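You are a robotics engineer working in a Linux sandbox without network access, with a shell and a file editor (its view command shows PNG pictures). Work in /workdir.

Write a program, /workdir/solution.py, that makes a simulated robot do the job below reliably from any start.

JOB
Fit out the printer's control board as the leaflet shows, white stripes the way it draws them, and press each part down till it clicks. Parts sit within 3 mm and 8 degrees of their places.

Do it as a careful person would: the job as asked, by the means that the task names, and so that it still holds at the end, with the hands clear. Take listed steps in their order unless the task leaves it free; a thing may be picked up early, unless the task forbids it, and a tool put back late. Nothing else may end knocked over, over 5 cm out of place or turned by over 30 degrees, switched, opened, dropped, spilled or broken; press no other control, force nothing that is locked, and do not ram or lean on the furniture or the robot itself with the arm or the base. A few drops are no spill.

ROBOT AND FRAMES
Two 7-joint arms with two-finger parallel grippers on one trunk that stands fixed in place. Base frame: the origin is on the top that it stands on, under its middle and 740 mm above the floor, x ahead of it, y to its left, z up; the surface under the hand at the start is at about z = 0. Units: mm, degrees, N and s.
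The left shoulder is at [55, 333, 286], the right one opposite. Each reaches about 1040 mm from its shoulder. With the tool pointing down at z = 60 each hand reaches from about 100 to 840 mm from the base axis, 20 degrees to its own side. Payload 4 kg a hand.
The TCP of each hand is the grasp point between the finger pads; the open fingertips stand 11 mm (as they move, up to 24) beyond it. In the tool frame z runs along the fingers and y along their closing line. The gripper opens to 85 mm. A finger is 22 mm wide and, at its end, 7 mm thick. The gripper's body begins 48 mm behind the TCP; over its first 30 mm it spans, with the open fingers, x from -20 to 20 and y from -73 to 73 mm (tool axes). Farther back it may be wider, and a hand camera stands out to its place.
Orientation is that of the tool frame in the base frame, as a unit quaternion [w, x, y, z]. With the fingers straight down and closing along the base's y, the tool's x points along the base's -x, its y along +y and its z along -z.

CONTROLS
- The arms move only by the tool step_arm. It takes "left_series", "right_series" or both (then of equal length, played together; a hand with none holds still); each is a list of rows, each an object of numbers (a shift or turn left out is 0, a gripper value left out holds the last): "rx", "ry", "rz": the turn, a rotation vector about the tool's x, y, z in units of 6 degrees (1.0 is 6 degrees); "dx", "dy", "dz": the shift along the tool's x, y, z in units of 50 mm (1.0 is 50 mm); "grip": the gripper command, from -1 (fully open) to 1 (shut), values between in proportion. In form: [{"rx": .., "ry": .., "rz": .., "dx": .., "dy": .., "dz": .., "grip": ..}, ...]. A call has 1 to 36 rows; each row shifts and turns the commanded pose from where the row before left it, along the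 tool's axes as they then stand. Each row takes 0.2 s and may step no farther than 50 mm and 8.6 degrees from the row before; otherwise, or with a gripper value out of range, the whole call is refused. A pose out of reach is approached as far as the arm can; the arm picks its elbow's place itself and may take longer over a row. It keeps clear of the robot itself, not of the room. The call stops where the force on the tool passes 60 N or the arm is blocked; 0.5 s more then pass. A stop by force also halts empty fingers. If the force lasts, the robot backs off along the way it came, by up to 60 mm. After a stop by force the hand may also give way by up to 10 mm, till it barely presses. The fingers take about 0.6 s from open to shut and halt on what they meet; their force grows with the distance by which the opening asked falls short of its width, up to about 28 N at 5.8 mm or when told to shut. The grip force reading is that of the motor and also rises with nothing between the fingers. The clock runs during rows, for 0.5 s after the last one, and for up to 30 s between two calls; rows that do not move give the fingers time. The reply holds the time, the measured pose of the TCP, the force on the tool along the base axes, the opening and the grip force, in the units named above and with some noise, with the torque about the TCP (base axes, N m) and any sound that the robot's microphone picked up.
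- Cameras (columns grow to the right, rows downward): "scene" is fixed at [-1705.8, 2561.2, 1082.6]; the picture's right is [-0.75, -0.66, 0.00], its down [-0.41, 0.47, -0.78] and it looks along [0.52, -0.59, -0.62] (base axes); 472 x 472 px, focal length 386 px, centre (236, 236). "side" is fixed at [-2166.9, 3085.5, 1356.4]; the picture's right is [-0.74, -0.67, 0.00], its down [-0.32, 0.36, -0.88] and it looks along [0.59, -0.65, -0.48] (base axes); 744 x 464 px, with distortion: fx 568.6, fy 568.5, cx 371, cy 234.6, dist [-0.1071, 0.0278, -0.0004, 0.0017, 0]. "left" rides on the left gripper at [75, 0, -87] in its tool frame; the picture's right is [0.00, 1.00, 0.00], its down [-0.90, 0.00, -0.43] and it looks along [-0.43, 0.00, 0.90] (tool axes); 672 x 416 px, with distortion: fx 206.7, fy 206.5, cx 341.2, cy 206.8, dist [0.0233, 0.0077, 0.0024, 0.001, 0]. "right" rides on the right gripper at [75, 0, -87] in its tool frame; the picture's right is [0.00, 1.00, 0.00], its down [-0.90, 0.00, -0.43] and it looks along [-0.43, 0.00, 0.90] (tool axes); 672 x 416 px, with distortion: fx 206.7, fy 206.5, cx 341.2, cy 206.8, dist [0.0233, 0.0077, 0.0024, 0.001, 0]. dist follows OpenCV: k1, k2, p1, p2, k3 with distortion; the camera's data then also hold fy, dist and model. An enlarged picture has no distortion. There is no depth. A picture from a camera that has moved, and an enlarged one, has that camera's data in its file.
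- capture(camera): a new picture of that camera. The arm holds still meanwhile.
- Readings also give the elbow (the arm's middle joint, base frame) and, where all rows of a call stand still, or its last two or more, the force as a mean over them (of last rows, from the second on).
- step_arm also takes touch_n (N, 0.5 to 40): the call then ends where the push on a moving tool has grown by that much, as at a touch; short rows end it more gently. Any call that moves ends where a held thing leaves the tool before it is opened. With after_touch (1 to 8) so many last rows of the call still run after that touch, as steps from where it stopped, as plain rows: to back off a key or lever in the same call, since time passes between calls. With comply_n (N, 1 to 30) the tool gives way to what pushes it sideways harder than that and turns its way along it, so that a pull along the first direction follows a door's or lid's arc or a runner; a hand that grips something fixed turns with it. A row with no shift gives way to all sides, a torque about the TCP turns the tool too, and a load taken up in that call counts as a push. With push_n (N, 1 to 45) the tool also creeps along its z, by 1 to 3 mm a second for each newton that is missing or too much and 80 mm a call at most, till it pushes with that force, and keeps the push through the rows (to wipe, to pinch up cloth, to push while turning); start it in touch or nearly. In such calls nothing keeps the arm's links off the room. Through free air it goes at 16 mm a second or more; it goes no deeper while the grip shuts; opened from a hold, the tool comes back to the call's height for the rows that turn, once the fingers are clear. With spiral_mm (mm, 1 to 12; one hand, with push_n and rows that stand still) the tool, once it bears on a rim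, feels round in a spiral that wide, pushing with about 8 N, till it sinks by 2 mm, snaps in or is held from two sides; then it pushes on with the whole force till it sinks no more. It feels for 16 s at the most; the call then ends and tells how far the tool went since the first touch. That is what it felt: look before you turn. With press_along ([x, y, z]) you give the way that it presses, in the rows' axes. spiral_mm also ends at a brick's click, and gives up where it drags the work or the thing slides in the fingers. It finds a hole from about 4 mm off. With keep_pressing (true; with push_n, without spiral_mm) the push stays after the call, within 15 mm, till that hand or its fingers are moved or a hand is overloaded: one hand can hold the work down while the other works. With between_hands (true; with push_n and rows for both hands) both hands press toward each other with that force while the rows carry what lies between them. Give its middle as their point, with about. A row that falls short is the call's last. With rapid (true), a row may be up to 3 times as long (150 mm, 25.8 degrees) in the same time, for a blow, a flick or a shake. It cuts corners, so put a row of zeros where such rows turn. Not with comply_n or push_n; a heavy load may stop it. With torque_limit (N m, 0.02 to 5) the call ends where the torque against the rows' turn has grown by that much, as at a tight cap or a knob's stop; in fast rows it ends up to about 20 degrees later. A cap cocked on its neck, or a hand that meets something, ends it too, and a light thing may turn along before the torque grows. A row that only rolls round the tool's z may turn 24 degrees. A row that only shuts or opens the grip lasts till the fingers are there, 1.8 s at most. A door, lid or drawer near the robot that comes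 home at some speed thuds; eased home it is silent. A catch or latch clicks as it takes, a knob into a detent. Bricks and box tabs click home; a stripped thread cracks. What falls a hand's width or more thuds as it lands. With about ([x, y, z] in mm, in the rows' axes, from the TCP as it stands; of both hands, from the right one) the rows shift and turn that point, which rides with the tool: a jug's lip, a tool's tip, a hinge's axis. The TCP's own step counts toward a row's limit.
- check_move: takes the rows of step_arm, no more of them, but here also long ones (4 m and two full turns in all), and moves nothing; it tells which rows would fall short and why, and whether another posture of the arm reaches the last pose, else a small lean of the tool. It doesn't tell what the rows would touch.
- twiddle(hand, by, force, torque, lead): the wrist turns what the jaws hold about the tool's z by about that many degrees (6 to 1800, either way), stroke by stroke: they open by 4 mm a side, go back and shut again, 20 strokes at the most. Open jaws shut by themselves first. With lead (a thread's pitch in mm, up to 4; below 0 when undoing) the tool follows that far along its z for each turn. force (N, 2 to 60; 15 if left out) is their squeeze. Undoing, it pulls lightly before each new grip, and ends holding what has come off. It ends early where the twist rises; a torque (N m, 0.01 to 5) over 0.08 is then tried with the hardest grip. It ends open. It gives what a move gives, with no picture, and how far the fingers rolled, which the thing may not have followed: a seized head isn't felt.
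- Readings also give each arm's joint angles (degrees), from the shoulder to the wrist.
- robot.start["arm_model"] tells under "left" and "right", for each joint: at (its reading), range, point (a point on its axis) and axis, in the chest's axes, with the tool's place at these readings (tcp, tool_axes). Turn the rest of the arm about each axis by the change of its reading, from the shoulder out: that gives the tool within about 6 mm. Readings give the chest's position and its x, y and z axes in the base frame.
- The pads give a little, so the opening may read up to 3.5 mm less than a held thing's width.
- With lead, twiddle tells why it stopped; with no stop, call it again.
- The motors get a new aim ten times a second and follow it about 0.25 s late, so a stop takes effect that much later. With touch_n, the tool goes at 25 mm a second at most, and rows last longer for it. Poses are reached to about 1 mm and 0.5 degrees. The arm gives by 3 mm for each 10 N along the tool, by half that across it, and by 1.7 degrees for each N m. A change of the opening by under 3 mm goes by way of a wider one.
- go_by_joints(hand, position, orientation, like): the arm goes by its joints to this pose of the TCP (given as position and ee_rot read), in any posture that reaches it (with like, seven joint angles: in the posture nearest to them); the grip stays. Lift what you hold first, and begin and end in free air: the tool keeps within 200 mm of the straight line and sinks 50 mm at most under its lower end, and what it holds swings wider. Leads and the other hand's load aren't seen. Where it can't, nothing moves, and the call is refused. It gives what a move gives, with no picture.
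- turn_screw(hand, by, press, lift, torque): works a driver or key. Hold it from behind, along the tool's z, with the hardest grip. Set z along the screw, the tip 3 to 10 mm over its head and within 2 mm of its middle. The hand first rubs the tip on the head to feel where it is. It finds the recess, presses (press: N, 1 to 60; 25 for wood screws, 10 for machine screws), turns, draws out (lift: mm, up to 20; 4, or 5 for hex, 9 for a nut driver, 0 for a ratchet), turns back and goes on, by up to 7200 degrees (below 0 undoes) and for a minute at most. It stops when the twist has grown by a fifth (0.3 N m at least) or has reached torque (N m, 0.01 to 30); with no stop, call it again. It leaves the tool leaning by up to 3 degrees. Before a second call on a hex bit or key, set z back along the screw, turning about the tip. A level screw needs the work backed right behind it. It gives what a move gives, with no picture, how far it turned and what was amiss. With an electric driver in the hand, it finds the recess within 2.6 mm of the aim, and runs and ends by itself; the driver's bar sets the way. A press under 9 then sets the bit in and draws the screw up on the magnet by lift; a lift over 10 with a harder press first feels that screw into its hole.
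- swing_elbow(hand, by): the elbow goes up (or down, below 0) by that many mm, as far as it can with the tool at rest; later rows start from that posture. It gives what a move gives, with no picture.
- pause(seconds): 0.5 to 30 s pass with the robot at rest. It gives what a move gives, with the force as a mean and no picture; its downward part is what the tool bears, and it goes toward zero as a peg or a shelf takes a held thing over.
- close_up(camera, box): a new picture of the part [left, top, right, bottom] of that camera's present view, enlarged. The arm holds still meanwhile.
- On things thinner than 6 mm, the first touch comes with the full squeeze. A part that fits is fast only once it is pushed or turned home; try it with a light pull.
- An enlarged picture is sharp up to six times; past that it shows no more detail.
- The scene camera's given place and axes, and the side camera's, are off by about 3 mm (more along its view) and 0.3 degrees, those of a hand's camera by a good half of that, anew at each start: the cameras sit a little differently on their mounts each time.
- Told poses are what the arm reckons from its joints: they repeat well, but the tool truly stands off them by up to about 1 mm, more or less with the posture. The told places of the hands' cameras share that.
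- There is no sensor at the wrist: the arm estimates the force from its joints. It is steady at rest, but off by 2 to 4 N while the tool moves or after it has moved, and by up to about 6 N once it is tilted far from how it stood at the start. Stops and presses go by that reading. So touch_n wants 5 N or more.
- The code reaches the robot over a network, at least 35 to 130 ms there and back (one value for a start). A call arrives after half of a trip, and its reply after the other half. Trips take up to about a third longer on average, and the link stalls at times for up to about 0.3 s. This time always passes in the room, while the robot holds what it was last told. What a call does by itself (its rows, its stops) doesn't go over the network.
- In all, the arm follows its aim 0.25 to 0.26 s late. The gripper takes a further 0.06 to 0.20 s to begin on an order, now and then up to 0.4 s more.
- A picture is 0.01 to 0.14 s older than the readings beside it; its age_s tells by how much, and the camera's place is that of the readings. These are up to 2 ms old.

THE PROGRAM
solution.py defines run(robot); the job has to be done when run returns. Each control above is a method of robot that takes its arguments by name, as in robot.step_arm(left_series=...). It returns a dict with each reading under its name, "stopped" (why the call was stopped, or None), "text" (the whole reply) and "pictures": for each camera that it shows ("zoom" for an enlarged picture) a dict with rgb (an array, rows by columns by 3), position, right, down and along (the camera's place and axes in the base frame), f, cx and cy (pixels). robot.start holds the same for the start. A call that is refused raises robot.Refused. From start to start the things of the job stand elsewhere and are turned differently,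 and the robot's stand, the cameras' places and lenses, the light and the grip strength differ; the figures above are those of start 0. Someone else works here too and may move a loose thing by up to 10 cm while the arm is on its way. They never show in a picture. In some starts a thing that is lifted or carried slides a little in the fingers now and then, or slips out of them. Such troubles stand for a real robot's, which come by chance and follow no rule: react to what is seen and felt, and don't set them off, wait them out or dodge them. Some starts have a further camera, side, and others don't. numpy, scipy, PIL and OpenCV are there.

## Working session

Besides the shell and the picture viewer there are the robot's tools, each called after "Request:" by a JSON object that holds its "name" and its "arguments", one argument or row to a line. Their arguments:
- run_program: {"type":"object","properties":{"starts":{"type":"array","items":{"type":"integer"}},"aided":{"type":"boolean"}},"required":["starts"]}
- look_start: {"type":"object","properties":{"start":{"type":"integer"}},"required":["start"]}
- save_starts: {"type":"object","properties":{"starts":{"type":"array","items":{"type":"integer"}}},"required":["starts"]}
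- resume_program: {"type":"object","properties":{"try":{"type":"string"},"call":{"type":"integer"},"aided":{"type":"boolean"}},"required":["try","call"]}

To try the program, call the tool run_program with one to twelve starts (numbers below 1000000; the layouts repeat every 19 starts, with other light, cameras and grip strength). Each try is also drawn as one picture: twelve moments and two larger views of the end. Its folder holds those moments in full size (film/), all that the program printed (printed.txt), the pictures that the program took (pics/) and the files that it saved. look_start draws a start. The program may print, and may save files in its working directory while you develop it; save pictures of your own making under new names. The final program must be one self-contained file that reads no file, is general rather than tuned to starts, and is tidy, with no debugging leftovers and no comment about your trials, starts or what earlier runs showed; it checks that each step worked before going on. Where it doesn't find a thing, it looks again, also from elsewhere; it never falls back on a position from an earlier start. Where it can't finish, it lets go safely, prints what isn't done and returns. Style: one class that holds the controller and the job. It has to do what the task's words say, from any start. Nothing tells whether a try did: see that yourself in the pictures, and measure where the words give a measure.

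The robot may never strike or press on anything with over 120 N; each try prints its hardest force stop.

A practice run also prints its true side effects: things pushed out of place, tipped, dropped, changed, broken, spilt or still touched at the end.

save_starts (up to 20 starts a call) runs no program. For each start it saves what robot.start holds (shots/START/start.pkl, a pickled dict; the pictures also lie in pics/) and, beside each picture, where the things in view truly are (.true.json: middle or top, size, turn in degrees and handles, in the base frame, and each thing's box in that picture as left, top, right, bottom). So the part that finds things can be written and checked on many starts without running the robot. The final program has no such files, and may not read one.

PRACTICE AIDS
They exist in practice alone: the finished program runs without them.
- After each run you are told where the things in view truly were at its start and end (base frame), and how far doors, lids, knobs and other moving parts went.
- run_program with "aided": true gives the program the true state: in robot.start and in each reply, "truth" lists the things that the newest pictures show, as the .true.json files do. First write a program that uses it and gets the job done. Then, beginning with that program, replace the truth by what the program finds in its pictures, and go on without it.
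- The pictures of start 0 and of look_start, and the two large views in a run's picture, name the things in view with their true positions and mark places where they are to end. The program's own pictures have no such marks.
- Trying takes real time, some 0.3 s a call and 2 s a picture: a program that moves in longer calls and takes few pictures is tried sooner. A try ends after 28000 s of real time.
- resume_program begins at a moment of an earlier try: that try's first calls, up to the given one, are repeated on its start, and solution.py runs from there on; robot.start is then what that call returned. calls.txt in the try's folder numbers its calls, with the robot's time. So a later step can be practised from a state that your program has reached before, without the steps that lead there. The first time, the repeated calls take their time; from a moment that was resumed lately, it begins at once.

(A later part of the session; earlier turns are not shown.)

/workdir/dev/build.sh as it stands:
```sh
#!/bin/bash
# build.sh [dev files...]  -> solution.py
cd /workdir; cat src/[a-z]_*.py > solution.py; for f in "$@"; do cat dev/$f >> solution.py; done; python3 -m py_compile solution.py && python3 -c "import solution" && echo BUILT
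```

View /workdir/pics/m.png

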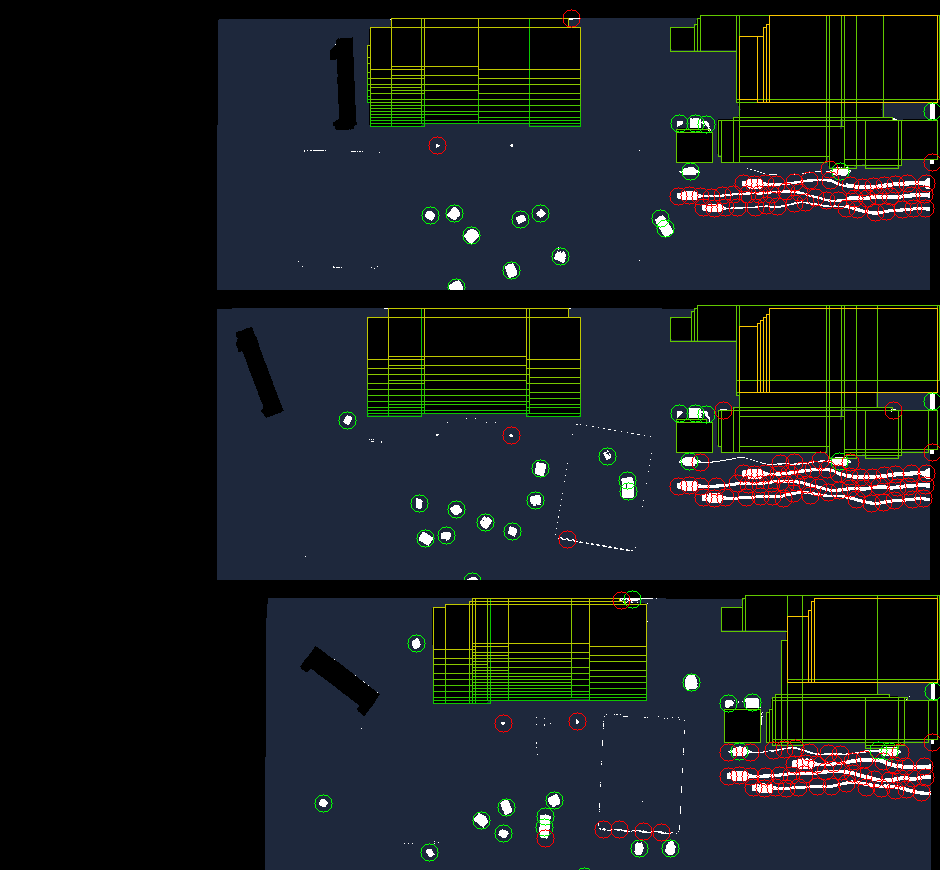

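```bash
cd /workdir && wc -l src/*.py && dev/build.sh t_lib.py t4.py
```

```text
    92 src/a_geom.py
    86 src/b_models.py
   200 src/c_fit.py
   182 src/d_arm.py
   183 src/e_paint.py
   164 src/f_match.py
   280 src/m_motion.py
    18 src/n_sight.py
   268 src/o_survey.py
   113 src/p_plan.py
   263 src/q_hands.py
    34 src/r_job.py
  1883 total
BUILT
```

```bash
cd /workdir && cat src/q_hands.py src/r_job.py
```

```text
    # -------------------------------------------------------------- checking from close by

    def view_of(self, hand, part, frame):
        """A close picture of where a part should be."""
        looks = part.kind.looks
        return self.explain(self.look_at(hand, carry(frame, looks.middle + (looks.size + 14) * (CORNERS - 0.5))), [part])

    def sight(self, hand, part, frame, reach=2.5):
        """Fits the pose of a part that lies within reach of a pose to a new picture. Gives the pose and how firm the fit is."""
        kind, view = part.kind, self.view_of(hand, part, frame)
        occluders, level = view.occluders + self.scenery(), laid_flat(kind, frame)

        def fitted(start, freedom):
            start = self.settle(kind, start, view.pose[:3, 3], 4)
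            result = refine([view], kind.looks, start, freedom, np.geomspace(reach, 0.4, 5), occluders)[0]
            return Record(frame=result, firm=firmness(view, kind.looks, result, occluders),
                          colours=paint_match(view, kind.looks, result, part.colour)[0])

        answers = [fitted(level, (2, 2, 0.3, 0.2, 0.2, 5))] if apart(frame, level)[1] < 10 else []
        if not answers or answers[0].firm < 0.8:
            answers.append(fitted(frame, (2, 2, 0.5, 5, 5, 5)))
        return max(answers, key=lambda one: one.firm + 0.12 * (one is answers[0]))

    def look_again(self, part):
        """Forgets where a part lay, and looks for it at that place."""
        self.lost_at, part.frame = carry(part.frame, part.kind.looks.middle), None
        self.examine(self.lost_at, [part])

    def still_held(self, hand):
        """Tells whether the fingers still hold something, and takes the part for lost if they don't."""
        load = self.held[hand]
        if load and self.gap(hand) < 0.3 * load.gap:
            x, y, _ = carry(self.tool(hand) @ load.hold, load.part.kind.looks.middle)
            self.lost_at = self.places[abs(PLAN_Y - y).argmin(), abs(PLAN_X - x).argmin()]
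            self.held[hand], self.dropped = None, True
        return self.held[hand] is not None

    def check_hold(self, hand):
        """Sees how the held part sits in the fingers. Tells whether it is the part and the hold that were reckoned with."""
        if not self.still_held(hand):
            return False
        load = self.held[hand]
        part, kind, before = load.part, load.part.kind, load.hold
        view = self.view_of(hand, part, self.tool(hand) @ before)
        hold, load.firm = fit_in_fingers(view, kind, load.taken)
        load.known = load.firm > 0.35
        if not load.known:
            return False
        shown = max((other for other in self.parts if other.kind is kind and not other.fitted),
                    key=lambda other: own_colour(view, kind.looks, view.tool @ hold, other.colour) + 0.25 * (other is part))
        if shown is not part:
            part.frame, shown.frame, load.part = shown.frame, None, shown
        stripe = stripe_turn(view, kind, view.tool @ hold) if 'white' in kind.looks.paints else pose()
        load.hold, load.stripe_seen = hold if stripe is None else hold @ stripe, stripe is not None
        if apart(load.taken, load.hold)[0] > 1 or apart(load.taken, load.hold)[1] > 1:
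            load.taken = load.hold
        distance, turned = apart(before, load.hold)
        return shown is part and distance < 4 and turned < 8

    def check_board(self, hand, point, size):
        """Fits the board's pose to a picture of the patch round a point. Tells whether the board is still there."""
        fitted = [part for part in self.parts if part.fitted]
        view = self.explain(self.look_at(hand, point + size * (CORNERS - 0.5) * (1, 1, 0)), fitted)
        frame, support = refine([view], self.board_model(), self.board, (2, 2, 0.5, 0.1, 0.1, 0.7), (3, 2, 1.5, 1, 0.6), view.occluders)
        if support > 0.45:
            self.place_board(pose(frame[:3, 3], aligning(frame[:3, 2], Z) @ frame[:3, :3]))
        return support > 0.45

    def find_board(self, hand):
        """Looks for the board from higher up, after it has been moved."""
        for _ in range(2):
            self.slide(hand, self.backed_off(self.aim[hand], 70))
            column, row = project(self.camera(hand, self.tool(hand)), self.board[:3, 3]).clip((210, 130), (462, 286))
            view = self.explain(self.zoom(hand, (column - 210, row - 130, column + 210, row + 130)))
            frame = self.find_flat([view], self.board_model())
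            if frame is not None:
                self.place_board(frame)
                return True
        return False

    # -------------------------------------------------------------- picking up and setting down

    def pick(self, part):
        """Takes a part up in a hold that leads on to its seat."""
        move = self.plan(part, self.reach_costs(part, part.frame, PICK_PLAY), part.frame[:3, 3])
        if move is None:
            self.look_again(part)
            return
        hand, grasp, width = move.hand, part.kind.grasps.tools[move.grasp], part.kind.grasps.widths[move.grasp]
        planned, hover = part.frame, self.backed_off(part.frame @ grasp, HOVER)
        self.use(hand)
        self.set_gap(hand, width + PICK_PLAY)
        if not self.travel(hand, hover):
            self.shun(part, hand, grasp)
            return
        for distance, pace, reach in ((18, 10, 2.5), (0, 3, 1.2)):
            seen = self.sight(hand, part, part.frame, reach)
            gone = seen.firm < 0.4 or seen.firm + seen.colours < 0.75
            part.frame = part.frame if gone else seen.frame
            off, turned = apart(planned, part.frame)
            if gone or off > 4 or turned > 8:
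                self.slide(hand, hover)
                if gone:
                    self.look_again(part)
                return
            target = self.backed_off(part.frame @ grasp, distance)
            if not self.slide(hand, target, pace, touch_n=8):
                break
        if apart(part.frame @ grasp, self.tool(hand))[0] < 2.5 and self.take(hand, part, width):
            return
        self.slide(hand, self.backed_off(self.aim[hand], HOVER), 10)
        self.shun(part, hand, grasp)
        self.look_again(part)

    def take(self, hand, part, width):
        """Shuts the fingers on a part and lifts it. Tells whether they met it."""
        self.set_gap(hand, 0)
        if not -4.5 < self.gap(hand) - width < 2.5:
            self.set_gap(hand, width + PICK_PLAY)
            return False
        hold = squeezed(part.kind, inverse(self.tool(hand)) @ part.frame)
        self.held[hand] = Record(part=part, hold=hold, taken=hold, width=width, gap=self.gap(hand), origin=part.frame,
                                 known=True, firm=1.0, stripe_seen=False, misses=0)
        part.frame = None
        if self.slide(hand, shifted(self.aim[hand], 8 * Z), 4):
            self.slide(hand, self.backed_off(self.aim[hand], HOVER - 8), 10)
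        self.check_hold(hand)
        return True

    def let_go(self, hand, play):
        """Takes the push off a part that has been set down, opens the fingers and draws them out."""
        load, here = self.held[hand], self.tool(hand)
        load.part.frame = here @ load.hold
        self.slide(hand, shifted(here, (self.aim[hand][:3, 3] - here[:3, 3]).clip(-0.8, 0.8)), 2)
        self.set_gap(hand, load.width + play)
        self.held[hand] = None
        self.slide(hand, self.backed_off(self.aim[hand], 12), 4)
        self.slide(hand, self.backed_off(self.aim[hand], HOVER - 12), 12)

    def set_down(self, hand, frame):
        """Sets the held part down on the bench at a pose, and sees how it has come to rest."""
        load = self.held[hand]
        part, known = load.part, load.known
        if not self.travel(hand, self.backed_off(frame @ inverse(load.hold), HOVER)):
            self.shun(part, hand, inverse(load.hold))
            load.misses += 1
            return
        if known and not self.check_hold(hand):
            return
        target = frame @ inverse(load.hold)
        if self.slide(hand, shifted(target, (6 if known else 25) * Z), 10):
            self.slide(hand, shifted(target, -(1.5 if known else 15) * Z), 1.5, touch_n=6)
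        if self.still_held(hand):
            self.let_go(hand, PICK_PLAY)
            seen = self.sight(hand, part, frame)
            part.frame, part.staged = seen.frame, part.staged + 1
            if seen.firm < 0.6 or not known:
                self.look_again(part)

    # -------------------------------------------------------------- fitting

    def deliver(self, hand):
        """Brings the held part to its seat or, where this hold doesn't serve, to the bench."""
        load, here = self.held[hand], self.tool(hand)[:3, 3]
        part, tools, held = load.part, load.part.kind.grasps.tools, inverse(load.hold)
        unlike = np.linalg.norm(tools[:, :3, 3] - held[:3, 3], axis=1) + 25 * np.linalg.norm(tools[:, :3, :3] - held[:3, :3], axis=(1, 2))
        unlike -= unlike.min()
        first = np.where(np.outer([one == hand for one in HANDS], unlike < 2), unlike, np.inf)
        move = self.plan(part, first, here, seat=load.misses < 2) if load.known and load.misses < 5 else None
        if move is None:
            spots = self.free_spots(part, here)
            spot = spots[load.misses % len(spots)]
            rest = laid_flat(part.kind, load.origin)
            self.set_down(hand, shifted(rest, spot - (*rest[:2, 3], carry(rest, part.kind.solid.corners)[:, 2].min())))
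        elif move.stage is not None:
            self.set_down(hand, move.stage)
        else:
            self.insert(hand, move.turned)

    def insert(self, hand, turned):
        """Lines the held part up over its seat by sight, presses it down till it clicks, and lets it go."""
        load = self.held[hand]
        part, entry = load.part, load.part.kind.entry

        def over_seat(height):
            return shifted(self.board @ part.seat @ turned @ inverse(load.hold), height * Z)

        hover = self.backed_off(over_seat(entry + 6), HOVER - 10)
        if not self.travel(hand, hover):
            load.misses += 1
            return
        if not self.check_board(hand, self.board[:3, 3] + PCB_TOP * Z, 200):
            load.misses += not self.find_board(hand)
            return
        if not self.check_hold(hand):
            return
        clicked, height = False, math.inf
        if (load.stripe_seen and self.slide(hand, over_seat(entry + 5), 10, touch_n=10) and self.check_hold(hand)
                and self.check_board(hand, carry(self.board, part.seat[:3, 3]), 110 + 0.5 * part.kind.body.size[0])):
            self.slide(hand, over_seat(entry + 2), 2)
            clicked = self.press_in(hand, over_seat(0), entry)
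            height = self.tool(hand)[2, 3] - over_seat(0)[2, 3]
        if not self.still_held(hand):
            return
        if clicked or height < entry - 1.5:
            self.let_go(hand, SEAT_PLAY)
            part.turned = turned
            self.check_seat(hand, part, clicked)
        else:
            load.misses += 1
            if self.slide(hand, over_seat(entry + 5), 4):
                self.slide(hand, hover)

    def press_in(self, hand, seated, entry):
        """Presses the held part down, and feels round for the way in if it doesn't go. Tells whether it clicked."""
        self.sounds.clear()
        for depth in (entry - 7, min(entry - 11, -4), -8):
            if not self.slide(hand, shifted(seated, depth * Z), 2) or 'snap' in self.sounds or self.force(hand)[2] > 14:
                break
        if 'snap' not in self.sounds and self.still_held(hand):
            self.slide(hand, self.tool(hand), 4)
            self.state = self.heed(self.robot.step_arm(
                **{hand + '_series': [{'dz': 0.0}] * 3}, push_n=22, spiral_mm=2.5, press_along=(-self.tool(hand)[2, :3]).tolist()))
            self.aim[hand] = self.tool(hand)
        return self.sounds[-1:] == ['snap']

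    def press_home(self, hand, part):
        """Presses a part that stands loose in its seat down with the shut fingertips. Tells whether it clicked."""
        top = carry(part.frame, part.kind.solid.high[:, 2].max() * Z)
        tools = np.array([pose(top - rotation[:, 2] * fingertip(0) + 7 * Z, rotation) for yaw in range(0, 360, 90) for lean in (0, -15, 15)
                          for rotation in [self.board[:3, :3] @ turn(Z, yaw) @ DOWN @ turn(Y, lean)]])
        obstacles = self.obstacles(without=[part])
        costs = (self.finger_costs(tools, np.zeros(len(tools)), obstacles, 0) * 10 + self.arm_costs(hand, tools, obstacles)
                 + [apart(tool, self.tool(hand))[1] / 180 for tool in tools])
        tool = tools[costs.argmin()]
        self.set_gap(hand, 0)
        if not np.isfinite(costs.min()) or not self.travel(hand, self.backed_off(tool, HOVER - 10)):
            return False
        self.sounds.clear()
        self.slide(hand, tool, 10, touch_n=10)
        for depth in (14, 18, 22, 26):
            if not self.slide(hand, shifted(tool, -depth * Z), 2) or 'snap' in self.sounds or self.force(hand)[2] > 30:
                break
        self.slide(hand, tool, 4)
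        self.slide(hand, self.backed_off(tool, HOVER - 10))
        return self.sounds[-1:] == ['snap']

    def check_seat(self, hand, part, clicked):
        """Sees whether a part that has been let go sits in its place, and presses it home if it hasn't clicked."""
        seat, looks = self.board @ part.seat @ part.turned, part.kind.looks
        clicked = clicked and self.sounds[-1:] != ['pop']
        view = self.view_of(hand, part, seat)
        occluders = view.occluders + self.scenery()
        frames = [refine([view], looks, shifted(seat, height * Z), (1, 1, 1, 2, 2, 2), (1.5, 1, 0.6, 0.4), occluders)[0]
                  for height in (0, 2, 4)[:1 if clicked else 3]]
        part.frame = max(frames, key=lambda frame: firmness(view, looks, frame, occluders))
        offset, firm = part.frame[:3, 3] - seat[:3, 3], firmness(view, looks, part.frame, occluders)
        in_place = np.linalg.norm(offset[:2]) < 2 and apart(seat, part.frame)[1] < 7 and firm > (0.25 if clicked else 0.5)
        if in_place and (clicked or self.press_home(hand, part)):
            part.fitted, part.frame = True, seat
        elif firm < 0.5:
            self.look_again(part)

    # -------------------------------------------------------------- the job

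    def fit(self, part):
        """Gets one part into its seat, whatever state it is found in. Tells whether that worked."""
        surveys = self.surveys
        for _ in range(30):
            if part.fitted or self.surveys > surveys + 3 and part.frame is None and not self.held[self.working]:
                break
            if self.still_held(self.working):
                self.deliver(self.working)
            elif part.frame is None or self.board is None:
                self.find(part)
            else:
                self.pick(part)
        return part.fitted

    def find(self, part):
        """Looks for a part where it was dropped, and else over the whole bench."""
        dropped, self.dropped = self.dropped, False
        if dropped:
            self.set_gap(self.working, 40)
        if not (dropped and self.examine(self.lost_at, [part])):
            self.survey()

    def work(self):
        for hand in HANDS:
            x, y, _ = self.tool(hand)[:3, 3]
            self.slide(hand, pose((min(x, 420), y, 360), DOWN), 40)
        self.survey()
        for part in self.parts:
            if not self.fit(part):
                break
        for hand in HANDS:
            self.park(hand)
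```

```bash
cd /workdir && cat src/m_motion.py src/n_sight.py src/p_plan.py
```

```text
# ------------------------------------------------------------------ the controller and the job

HANDS = ('left', 'right')
OTHER = {'left': 'right', 'right': 'left'}
SIDE = {'left': 1, 'right': -1}
WIDE_OPEN = 85.0
MOST_LEAN = 68.0
HOVER = 45.0
PICK_PLAY, SEAT_PLAY = 8.0, 5.0
STAGE_COST = 3.0
SURVEY_STATIONS = {'left': ((720, 90), (380, 90), (700, -90), (400, -90)),
                   'right': ((-380, -90), (-60, -90), (-420, 90), (-100, 90))}
SURVEY_SHIFTS = ((390, 0), (340, 60), (420, -50))
JOINT_SWEEPS = np.array([1, 1, 0.7, 0.7, 0.4, 0.5, 0.2])
HAND_MARGINS = {'pad': 0.0, 'finger': 2.0, 'hand': 6.0}


def fixture(boxes, margin, frame=None):
    return Record(shape=model(boxes or [box('', 1, 1, -2, -1)]), frame=pose() if frame is None else frame, margin=margin)


class BoardFitter:
    """Finds the parts, brings each into a hold that suits its place, and presses it home."""

    def __init__(self, robot):
        self.robot = robot
        self.state = robot.start
        self.arms = {hand: read_arm(robot.start, hand) for hand in HANDS}
        self.aim = {hand: self.tool(hand) for hand in HANDS}
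        self.lens = {hand: self.view_from(robot.start['pictures'][hand]) for hand in HANDS}
        self.mount = {hand: inverse(self.tool(hand)) @ self.lens[hand].pose for hand in HANDS}
        self.mount_error = {hand: pose() for hand in HANDS}
        self.held = {hand: None for hand in HANDS}
        self.random = np.random.default_rng(0)
        self.board, self.dropped = None, False
        self.parts = [Record(name=f'{colour} {name}', colour=colour, kind=KINDS[name], kind_name=name, step=step,
                             seat=pose(seat), frame=None, sure=True, fitted=False, turned=pose(), shunned=0.0, staged=0)
                      for step, entries in enumerate(STEPS) for colour, name, seat in entries]
        for one in KINDS.values():
            one.grasps, one.rests, one.templates = grasps(one.body), rests(one.solid), templates(one.looks)
        self.anchors, self.trays, self.no_parts, self.sounds, self.surveys = {}, [], [], [], 0
        self.ground = np.ones((len(PLAN_Y), len(PLAN_X)), bool)
        self.litter = ~self.ground
        self.bare = self.blobs = self.places = self.lost_at = self.working = None
        self.fixtures = {
            'bench': fixture([box('', 3000, 3000, -50, 0)], 0.0),
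            'columns': fixture([box('', 90, 90, 0, 335, *arm.shoulder[:2]) for arm in self.arms.values()], 10.0),
            'mast': fixture([box('', 110, 110, 0, 900, 0)], 10.0),
            'beyond': fixture([box('', 3000, 400, 0, 2000, 0, y) for y in (PLAN_Y[0] - 180, PLAN_Y[-1] + 200)]
                              + [box('', 400, 3000, 0, 2000, -450)], 0.0),
            'unseen': fixture([box('', 900, 3000, 0, 110, 550), box('', 500, 3000, 0, 280, 800)], 10.0)}

    # -------------------------------------------------------------- readings

    def heed(self, reply):
        """Notes the sounds that a reply tells of."""
        for line in reply['text'].splitlines():
            self.sounds += [sound for sound in ('snap', 'pop') if line.startswith('heard') and sound in line]
        return reply

    def tool(self, hand):
        w, x, y, z = self.state[hand + '_ee_rot']
        return pose(self.state[hand + '_position'], Rotation.from_quat((x, y, z, w)).as_matrix())

    def joints(self, hand):
        return np.array(self.state[hand + '_joint angles'], float)

    def gap(self, hand):
        return self.state[hand + '_finger_gap']

    def force(self, hand):
        return np.array(self.state[hand + '_contact_force'], float)

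    @staticmethod
    def view_from(picture):
        axes = Rotation.from_matrix(np.transpose([picture['right'], picture['down'], picture['along']])).as_matrix()
        return Record(rgb=np.asarray(picture['rgb'], np.float32), pose=pose(picture['position'], axes),
                      fx=picture['f'], fy=picture.get('fy', picture['f']),
                      cx=picture['cx'] - 0.5, cy=picture['cy'] - 0.5, dist=picture.get('dist'))

    def camera(self, hand, tool):
        """The whole view that a hand's camera has at a tool pose."""
        return Record(**{**vars(self.lens[hand]), 'pose': tool @ self.mount_error[hand] @ self.mount[hand]})

    def zoom(self, hand, window):
        """An enlarged picture of a part of the camera's view."""
        reply = self.heed(self.robot.close_up(camera=hand, box=[int(round(edge)) for edge in window]))
        view = self.view_from(reply['pictures']['zoom'])
        view.tool = pose(self.state[hand + '_position'], view.pose[:3, :3] @ self.mount[hand][:3, :3].T)
        view.hand, view.gap = hand, self.gap(hand)
        view.pose = view.tool @ self.mount_error[hand] @ self.mount[hand]
        return view

    def look_at(self, hand, points):
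        """The largest picture that holds all of these points."""
        camera = self.camera(hand, self.tool(hand))
        size = np.array(camera.rgb.shape[1::-1], float)
        pixels = project(camera, points)
        half = size / 2 * np.clip((np.ptp(pixels, axis=0) / size).max(), 1 / 6, 1)
        centre = np.clip((pixels.min(0) + pixels.max(0)) / 2, half, size - half)
        return self.zoom(hand, [*(centre - half), *(centre + half)])

    # -------------------------------------------------------------- keeping clear

    def links(self, hand, angles):
        _, elbows, wrists = arm_places(self.arms[hand], angles)
        return together([rods(elbows, wrists, 42, 10), rods(0.6 * self.arms[hand].shoulder + 0.4 * elbows, elbows, 45, 10)])

    def arm_bodies(self, hand, angles, gap):
        return together([self.hand_bodies(arm_places(self.arms[hand], angles)[0], gap), self.links(hand, angles)])

    @staticmethod
    def hand_bodies(tools, gap, play=0.0):
        shape = hand_model(gap, play)
        return solids(shape, tools, [HAND_MARGINS[paint] for paint in shape.paints])

    def scenery(self):
        """The trays and the board, each with its pose."""
        return self.trays + ([] if self.board is None else [(BOARD, self.board)])

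    def obstacles(self, without=(), idle=None):
        """All that stands in the way, but for some parts; with idle, also that arm as it stands."""
        groups = [solids(thing.shape, thing.frame, thing.margin) for thing in self.fixtures.values()]
        groups += [solids(shape, frame, 0.3) for shape, frame in self.scenery()]
        for part in self.parts:
            if part.frame is not None and part not in without:
                groups.append(solids(part.kind.solid, part.frame, 0.5 if part.fitted else 1.5))
        if idle:
            *arm, margins = self.arm_bodies(idle, self.joints(idle), self.gap(idle))
            groups.append((*arm, margins + 25))
        return together(groups)

    def room(self, hand, angles, obstacles):
        """The room that an arm and its load have in each of some postures."""
        bodies, load = self.arm_bodies(hand, angles, self.gap(hand)), self.held[hand]
        if load:
            bodies = together([bodies, solids(load.part.kind.solid, arm_places(self.arms[hand], angles)[0] @ load.hold, 2.0)])
        return clearance(bodies, obstacles, 14.0)

    def passable(self, hand, start, goal, obstacles):
        """Whether a joint move keeps clear of everything, allowing for tight spots at its two ends."""
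        room = self.room(hand, np.linspace(start, goal, 2 + int(abs(goal - start) @ JOINT_SWEEPS / 1.5)), obstacles)
        ramp = 0.7 * np.arange(len(room)) - 1.5
        return (room >= np.minimum(12.0, np.minimum(room[0] + ramp, room[-1] + ramp[::-1]))).all()

    def waypoints(self, hand, start, goal):
        """Postures through which a way round may lead: above and behind the straight one, and some at random."""
        arm, found = self.arms[hand], []
        for angles in np.linspace(start, goal, 5):
            tool = arm_places(arm, angles)[0][0]
            inward = unit((arm.shoulder - tool[:3, 3]) * (1, 1, 0))
            options, awkward = postures(arm, [
                pose(tool[:3, 3] + lift * Z + pull * inward, rotation) for lift in (30, 70, 140, 220, 320) for pull in (-80, 0, 80, 180)
                for rotation in (tool[:3, :3], aligning(tool[:3, 2], -Z) @ tool[:3, :3])])
            distance = np.where(np.isfinite(awkward), abs(options - angles).sum(2), np.inf)
            found += list(options[np.arange(len(options)), distance.argmin(1)][np.isfinite(distance.min(1))])
        scatter = np.linspace(start, goal, 150) + self.random.normal(size=(150, 7)) * (25, 25, 12, 25, 30, 30, 50)
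        return np.vstack([*found, scatter.clip(arm.limits[:, 0] + 10, arm.limits[:, 1] - 10)])

    def find_route(self, hand, goal):
        """Postures that lead clear of everything from the present one to goal, or None."""
        start, obstacles = self.joints(hand), self.obstacles(idle=OTHER[hand])
        if self.passable(hand, start, goal, obstacles):
            return [start, goal]
        nodes = self.waypoints(hand, start, goal)
        room = self.room(hand, nodes, obstacles)
        nodes, tight = np.vstack([start, goal, nodes[room > 8]]), np.append([0, 0], 14 - room[room > 8])
        lengths = abs(nodes[:, None] - nodes) @ JOINT_SWEEPS + 12 + 3 * (tight[:, None] + tight)
        checked = set()
        while len(checked) < 400:
            before = dijkstra(lengths, indices=1, return_predecessors=True)[1]
            if before[0] < 0:
                break
            route = [0]
            while route[-1] != 1:
                route.append(before[route[-1]])
            for a, b in [leg for leg in zip(route, route[1:]) if leg not in checked]:
                checked.add((a, b))
                if not self.passable(hand, nodes[a], nodes[b], obstacles):
                    lengths[a, b] = lengths[b, a] = 0
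                    for near, far in ((a, b), (b, a)):
                        lengths[near] += 20 * (lengths[near] > 0) * (abs(nodes - nodes[far]) @ JOINT_SWEEPS < 25)
                        lengths[:, near] = lengths[near]
                    break
            else:
                return list(nodes[route])
        return None

    def hops(self, hand, start, goal):
        """Cuts a joint move into pieces over which the tool keeps near its straight line."""
        places = arm_places(self.arms[hand], np.linspace(start, goal, 17))[0][:, :3, 3]
        stray = np.linalg.norm(places - np.linspace(places[0], places[-1], 17), axis=1).max()
        if stray < 120 and places[:, 2].min() > min(places[0, 2], places[-1, 2]) - 25:
            return [goal]
        return self.hops(hand, start, (start + goal) / 2) + self.hops(hand, (start + goal) / 2, goal)

    # -------------------------------------------------------------- moving

    def travel(self, hand, target):
        """Takes the tool through free air to a pose, in a good posture. Tells whether it got there."""
        arm = self.arms[hand]
        options, awkward = postures(arm, target)
        cost = awkward[0] + abs(options[0] - self.joints(hand)).max(1) / 120
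        cost[clearance(self.arm_bodies(hand, options[0], self.gap(hand)), self.obstacles(idle=OTHER[hand])) < -1] = np.inf
        for choice in np.argsort(cost)[:min(3, np.isfinite(cost).sum())]:
            route = self.find_route(hand, options[0, choice])
            if route is None:
                continue
            stops = [stop for a, b in zip(route, route[1:]) if abs(b - a).max() > 1 for stop in self.hops(hand, a, b)]
            tools = [arm_places(arm, stop)[0][0] for stop in stops[:-1]] + [target]
            try:
                return all(self.go_warily(hand, tool, stop) for tool, stop in zip(tools, stops or [route[-1]]))
            except self.robot.Refused:
                continue
        return False

    def go(self, hand, target, like):
        x, y, z, w = Rotation.from_matrix(target[:3, :3]).as_quat().tolist()
        self.state = self.heed(self.robot.go_by_joints(hand=hand, position=target[:3, 3].tolist(),
                                                       orientation=[w, x, y, z], like=like.tolist()))
        return self.arrived(hand, target)

    def go_warily(self, hand, target, like):
        """Goes by joints; where the hand meets something, it goes back and keeps off that place from then on."""
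        before, posture = self.tool(hand), self.joints(hand)
        if self.go(hand, target, like):
            return True
        if 'force' in str(self.state['stopped']) or 'blocked' in str(self.state['stopped']):
            place = self.tool(hand)
            self.go(hand, before, posture)
            if apart(place, before)[0] > 60:
                self.fixtures[f'met {len(self.fixtures)}'] = fixture(hand_model(self.gap(hand)).boxes, 0.0, place)
        return False

    def arrived(self, hand, target):
        """Keeps track of the pose that the arm is aiming for, and tells whether the move ran through."""
        distance, turned = apart(target, self.tool(hand))
        through = not self.state['stopped'] and distance < 4 + np.linalg.norm(self.force(hand)) and turned < 8
        self.aim[hand] = target if through else self.tool(hand)
        return through

    def slide(self, hand, target, pace=20.0, **stops):
        """Moves the tool straight to a pose, pace mm a row. Tells whether it got there."""
        start = self.aim[hand]
        distance, turned = apart(start, target)
        count = max(1, math.ceil(distance / pace), math.ceil(turned / 6))
        spin = start[:3, :3].T @ turn_between(start, target) / count
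        rows = []
        for k in range(count):
            axes = start[:3, :3] @ Rotation.from_rotvec(k * spin, degrees=True).as_matrix()
            shift = axes.T @ (target[:3, 3] - start[:3, 3]) / count
            rows.append(dict(zip(('dx', 'dy', 'dz', 'rx', 'ry', 'rz'), [*(shift / 50).tolist(), *(spin / 6).tolist()])))
        for first in range(0, count, 36):
            self.state = self.heed(self.robot.step_arm(**{hand + '_series': rows[first:first + 36]}, **stops))
            if self.state['stopped']:
                break
        return self.arrived(hand, target)

    def set_gap(self, hand, gap):
        grip = float(np.clip(1 - 2 * gap / WIDE_OPEN, -1, 1))
        self.state = self.heed(self.robot.step_arm(**{hand + '_series': [{'grip': grip}]}))

    def park(self, hand):
        """Takes an arm out to its own side, where the other has the bench to itself."""
        place = self.arms[hand].shoulder * (1, 1, 0) + (0, SIDE[hand] * 290, 330)
        if np.linalg.norm(self.tool(hand)[:3, 3] - place) < 30:
            return
        targets = [pose(place, turn(Z, yaw) @ DOWN) for yaw in range(0, 360, 30)]
        options, awkward = postures(self.arms[hand], targets)
        cost = (awkward + abs(options - self.joints(hand)).sum(2) / 100).min(1)
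        if not any(self.travel(hand, targets[k]) for k in np.argsort(cost)[:3]):
            raise RuntimeError(f'the {hand} arm found no way out of the work')

    def use(self, hand):
        """Makes way for a hand."""
        if self.working != hand:
            self.park(OTHER[hand])
            self.working = hand

    # -------------------------------------------------------------- looking

    def calibrate(self, hand):
        """Finds how the camera truly sits on its mount from where it sees the open finger pads."""
        half, tip, tool = 42.6, fingertip(85.2), self.tool(hand)
        edges = np.array([[(11, half + 1, tip - 2.1), (11, half + 6, tip - 2.1)], [(-6, half, tip), (6, half, tip)]]
                         + [[(11, half + y, tip - 7), (11, half + y, tip - 23)] for y in (2.15, 7.25)])
        pads = [edges * (1, side, 1) + (-0.87, 0, 0.35) for side in (-1, 1)]
        self.mount_error[hand] = pose()
        views = [self.look_at(hand, carry(tool, pad.mean((0, 1)) + 22 * (CORNERS - 0.5))) for pad in pads]
        offset = np.zeros(3)
        for step in (0.8, 0.25, 0.06):
            offsets = offset + step * np.array(list(itertools.product(range(-7, 8), repeat=3)))
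            support = sum(line_support(view, carry(view.tool, pad + offsets[:, None, None]), max(1, 5 * step)).sum(1)
                          for view, pad in zip(views, pads))
            offset = offsets[support.argmax()]
        self.mount_error[hand] = pose(-offset)

    # -------------------------------------------------------------- choosing a hold

    @staticmethod
    def way_out(tools):
        """The direction in which open fingers come to and leave a part: between the vertical and their own."""
        closing = tools[..., :3, 1]
        return unit(unit(Z - closing[..., 2:] * closing) - tools[..., :3, 2])

    def backed_off(self, tools, distance):
        tools = tools.copy()
        tools[..., :3, 3] += distance * self.way_out(tools)
        return tools

    def finger_costs(self, tools, widths, obstacles, play):
        """For tool poses at a part, what their lean and lack of room cost; inf where the hand doesn't fit."""
        lean = np.degrees(np.arccos(np.clip(-tools[:, 2, 2], -1, 1)))
        costs = np.where(lean < MOST_LEAN, np.square(lean / 55), np.inf)
        for width, distance in itertools.product(np.unique(widths), (0, 8, 20, HOVER)):
            some = np.flatnonzero(np.isfinite(costs) & (widths == width))
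            room = clearance(self.hand_bodies(self.backed_off(tools[some], distance), width, play), obstacles, 2.5)
            costs[some] += np.where(room < 0.4, np.inf, 0.1 * np.square(2.5 - room))
        return costs

    def arm_costs(self, hand, tools, obstacles):
        """For tool poses at a part, how awkward the arm is there and just above; inf where it can't be."""
        costs = np.zeros(len(tools))
        for distance in (0, HOVER):
            options, awkward = postures(self.arms[hand], self.backed_off(tools, distance))
            best = options[np.arange(len(tools)), awkward.argmin(1)]
            room = clearance(self.links(hand, best), obstacles)
            costs = np.maximum(costs, np.where(room < 0, np.inf, awkward.min(1)))
        return costs

    def reach_costs(self, part, frame, play):
        """The cost of each grasp of a part that stands at a pose: a row for each hand."""
        ways, obstacles = part.kind.grasps, self.obstacles(without=[part])
        tools = frame @ ways.tools
        costs = np.tile(self.finger_costs(tools, ways.widths, obstacles, play), (len(HANDS), 1))
        some = np.flatnonzero(np.isfinite(costs[0]))
        for row, hand in zip(costs, HANDS) if len(some) else ():
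            row[some] += self.arm_costs(hand, tools[some], obstacles)
        return costs

    def free_spots(self, part, near):
        """Some places on the bare bench with room for a part, those near a point and the board first."""
        radius = np.linalg.norm(part.kind.solid.size) / 2 + 12
        room = np.minimum(ndimage.distance_transform_edt(self.bare & ~self.blobs) * CELL - radius,
                          ndimage.distance_transform_edt(self.ground) * CELL - radius - 30)
        spots = (self.places * (1, 1, 0))[::8, ::8][room[::8, ::8] > 0]
        patch = model([box('', 1.6 * radius, 1.6 * radius, 9, 30)])
        spots = spots[clearance(solids(patch, [pose(spot) for spot in spots], 0.0), self.obstacles(without=[part])) > 7.9]
        chosen = []
        for spot in sorted(spots, key=lambda spot: np.linalg.norm(spot - near) + np.linalg.norm(spot - self.board[:3, 3])):
            if len(chosen) < 20 and all(np.linalg.norm(spot - other) > 70 for other in chosen):
                chosen.append(spot)
        return np.reshape(chosen, (-1, 3))

    def stages(self, part, near):
        """Poses on the bench at which a part may be set down: each with its own cost and that of each grasp there."""
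        ways, spots, yaws = part.kind.grasps, self.free_spots(part, near), range(0, 360, 30)
        if not len(spots):
            return []
        axes = np.array([turn(Z, yaw) @ DOWN @ turn(Y, lean) for yaw in yaws for lean in range(-60, 61, 15)])
        tools = np.array([pose(spot + 14 * Z - rotation @ (0, 0, 18), rotation) for spot in spots for rotation in axes])
        bench = self.fixtures.pop('bench')
        obstacles, self.fixtures['bench'] = self.obstacles(without=[part]), bench
        room = np.minimum(*(clearance(self.hand_bodies(self.backed_off(tools, distance), ways.widths.max(), PICK_PLAY),
                                      obstacles, 20.0) for distance in (0, HOVER)))
        table = np.array([self.arm_costs(hand, tools, obstacles) + np.where(room < 8, np.inf, 1 - room / 20) for hand in HANDS])
        table = table.reshape(len(HANDS), len(spots), len(axes)).transpose(1, 0, 2).astype(np.float32)
        far = (np.linalg.norm(spots - near, axis=1) + np.linalg.norm(spots - self.board[:3, 3], axis=1)) / 500
        found = []
        for rest, wobble in part.kind.rests:
            fingers = self.finger_costs(rest @ ways.tools, ways.widths, solids(bench.shape, pose(), 0.0), PICK_PLAY)
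            some = np.flatnonzero(np.isfinite(fingers))
            for yaw in yaws if len(some) else ():
                frame = pose(rotation=turn(Z, yaw)) @ rest
                nearest = ((frame @ ways.tools[some])[:, :3, :3].reshape(-1, 9) @ axes.reshape(-1, 9).T).argmax(1)
                found.append(Record(frames=np.array([shifted(frame, spot) for spot in spots]), own=wobble + far, grasps=some,
                                    costs=table[..., nearest] + fingers[some].astype(np.float32)))
        return found

    def plan(self, part, first, near, seat=True):
        """The best next move of a part, or None. first is what each grasp costs to begin with.

        A move goes to the part's seat, if seat allows it, or to the bench, where the part is turned over or taken anew.
        """
        ways = part.kind.grasps
        seated = np.array([self.reach_costs(part, self.board @ part.seat @ same, SEAT_PLAY) for same in part.kind.turns])
        onward = seated.min(0) + ways.costs
        first = first + part.shunned + [[0.4 * (hand != self.working)] for hand in HANDS]
        penalty, now = STAGE_COST * (1 + part.staged / 2), onward + (0 if seat else np.inf)
        targets = np.zeros((*first.shape, 4, 4))
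        if not (first + now).min() < (first + ways.costs).min() + onward.min() + penalty:
            for stage in 3 * self.stages(part, near):
                worth = (stage.costs + onward[:, stage.grasps]).min((1, 2)) + stage.own + penalty
                total = stage.costs + worth[:, None, None] + ways.costs[stage.grasps]
                rows, columns = np.nonzero(total.min(0) < now[:, stage.grasps])
                now[rows, stage.grasps[columns]] = total.min(0)[rows, columns]
                targets[rows, stage.grasps[columns]] = stage.frames[total.argmin(0)[rows, columns]]
                onward = np.minimum(onward, now)
        row, grasp = np.unravel_index((first + now).argmin(), first.shape)
        move = Record(hand=HANDS[row], grasp=grasp, cost=(first + now)[row, grasp],
                      stage=targets[row, grasp] if targets[row, grasp].any() else None,
                      turned=part.kind.turns[seated[:, row, grasp].argmin()])
        return move if np.isfinite(move.cost) else None

    @staticmethod
    def shun(part, hand, tool):
        """Makes grasps of a part that are turned like this tool pose (in the part's frame) dearer for a hand."""
        alike = np.einsum('nij,ij->n', part.kind.grasps.tools[:, :3, :3], tool[:3, :3]) > 2.8
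        part.shunned = part.shunned + np.outer([2.0 * (one == hand) + 0.5 for one in HANDS], alike)
```

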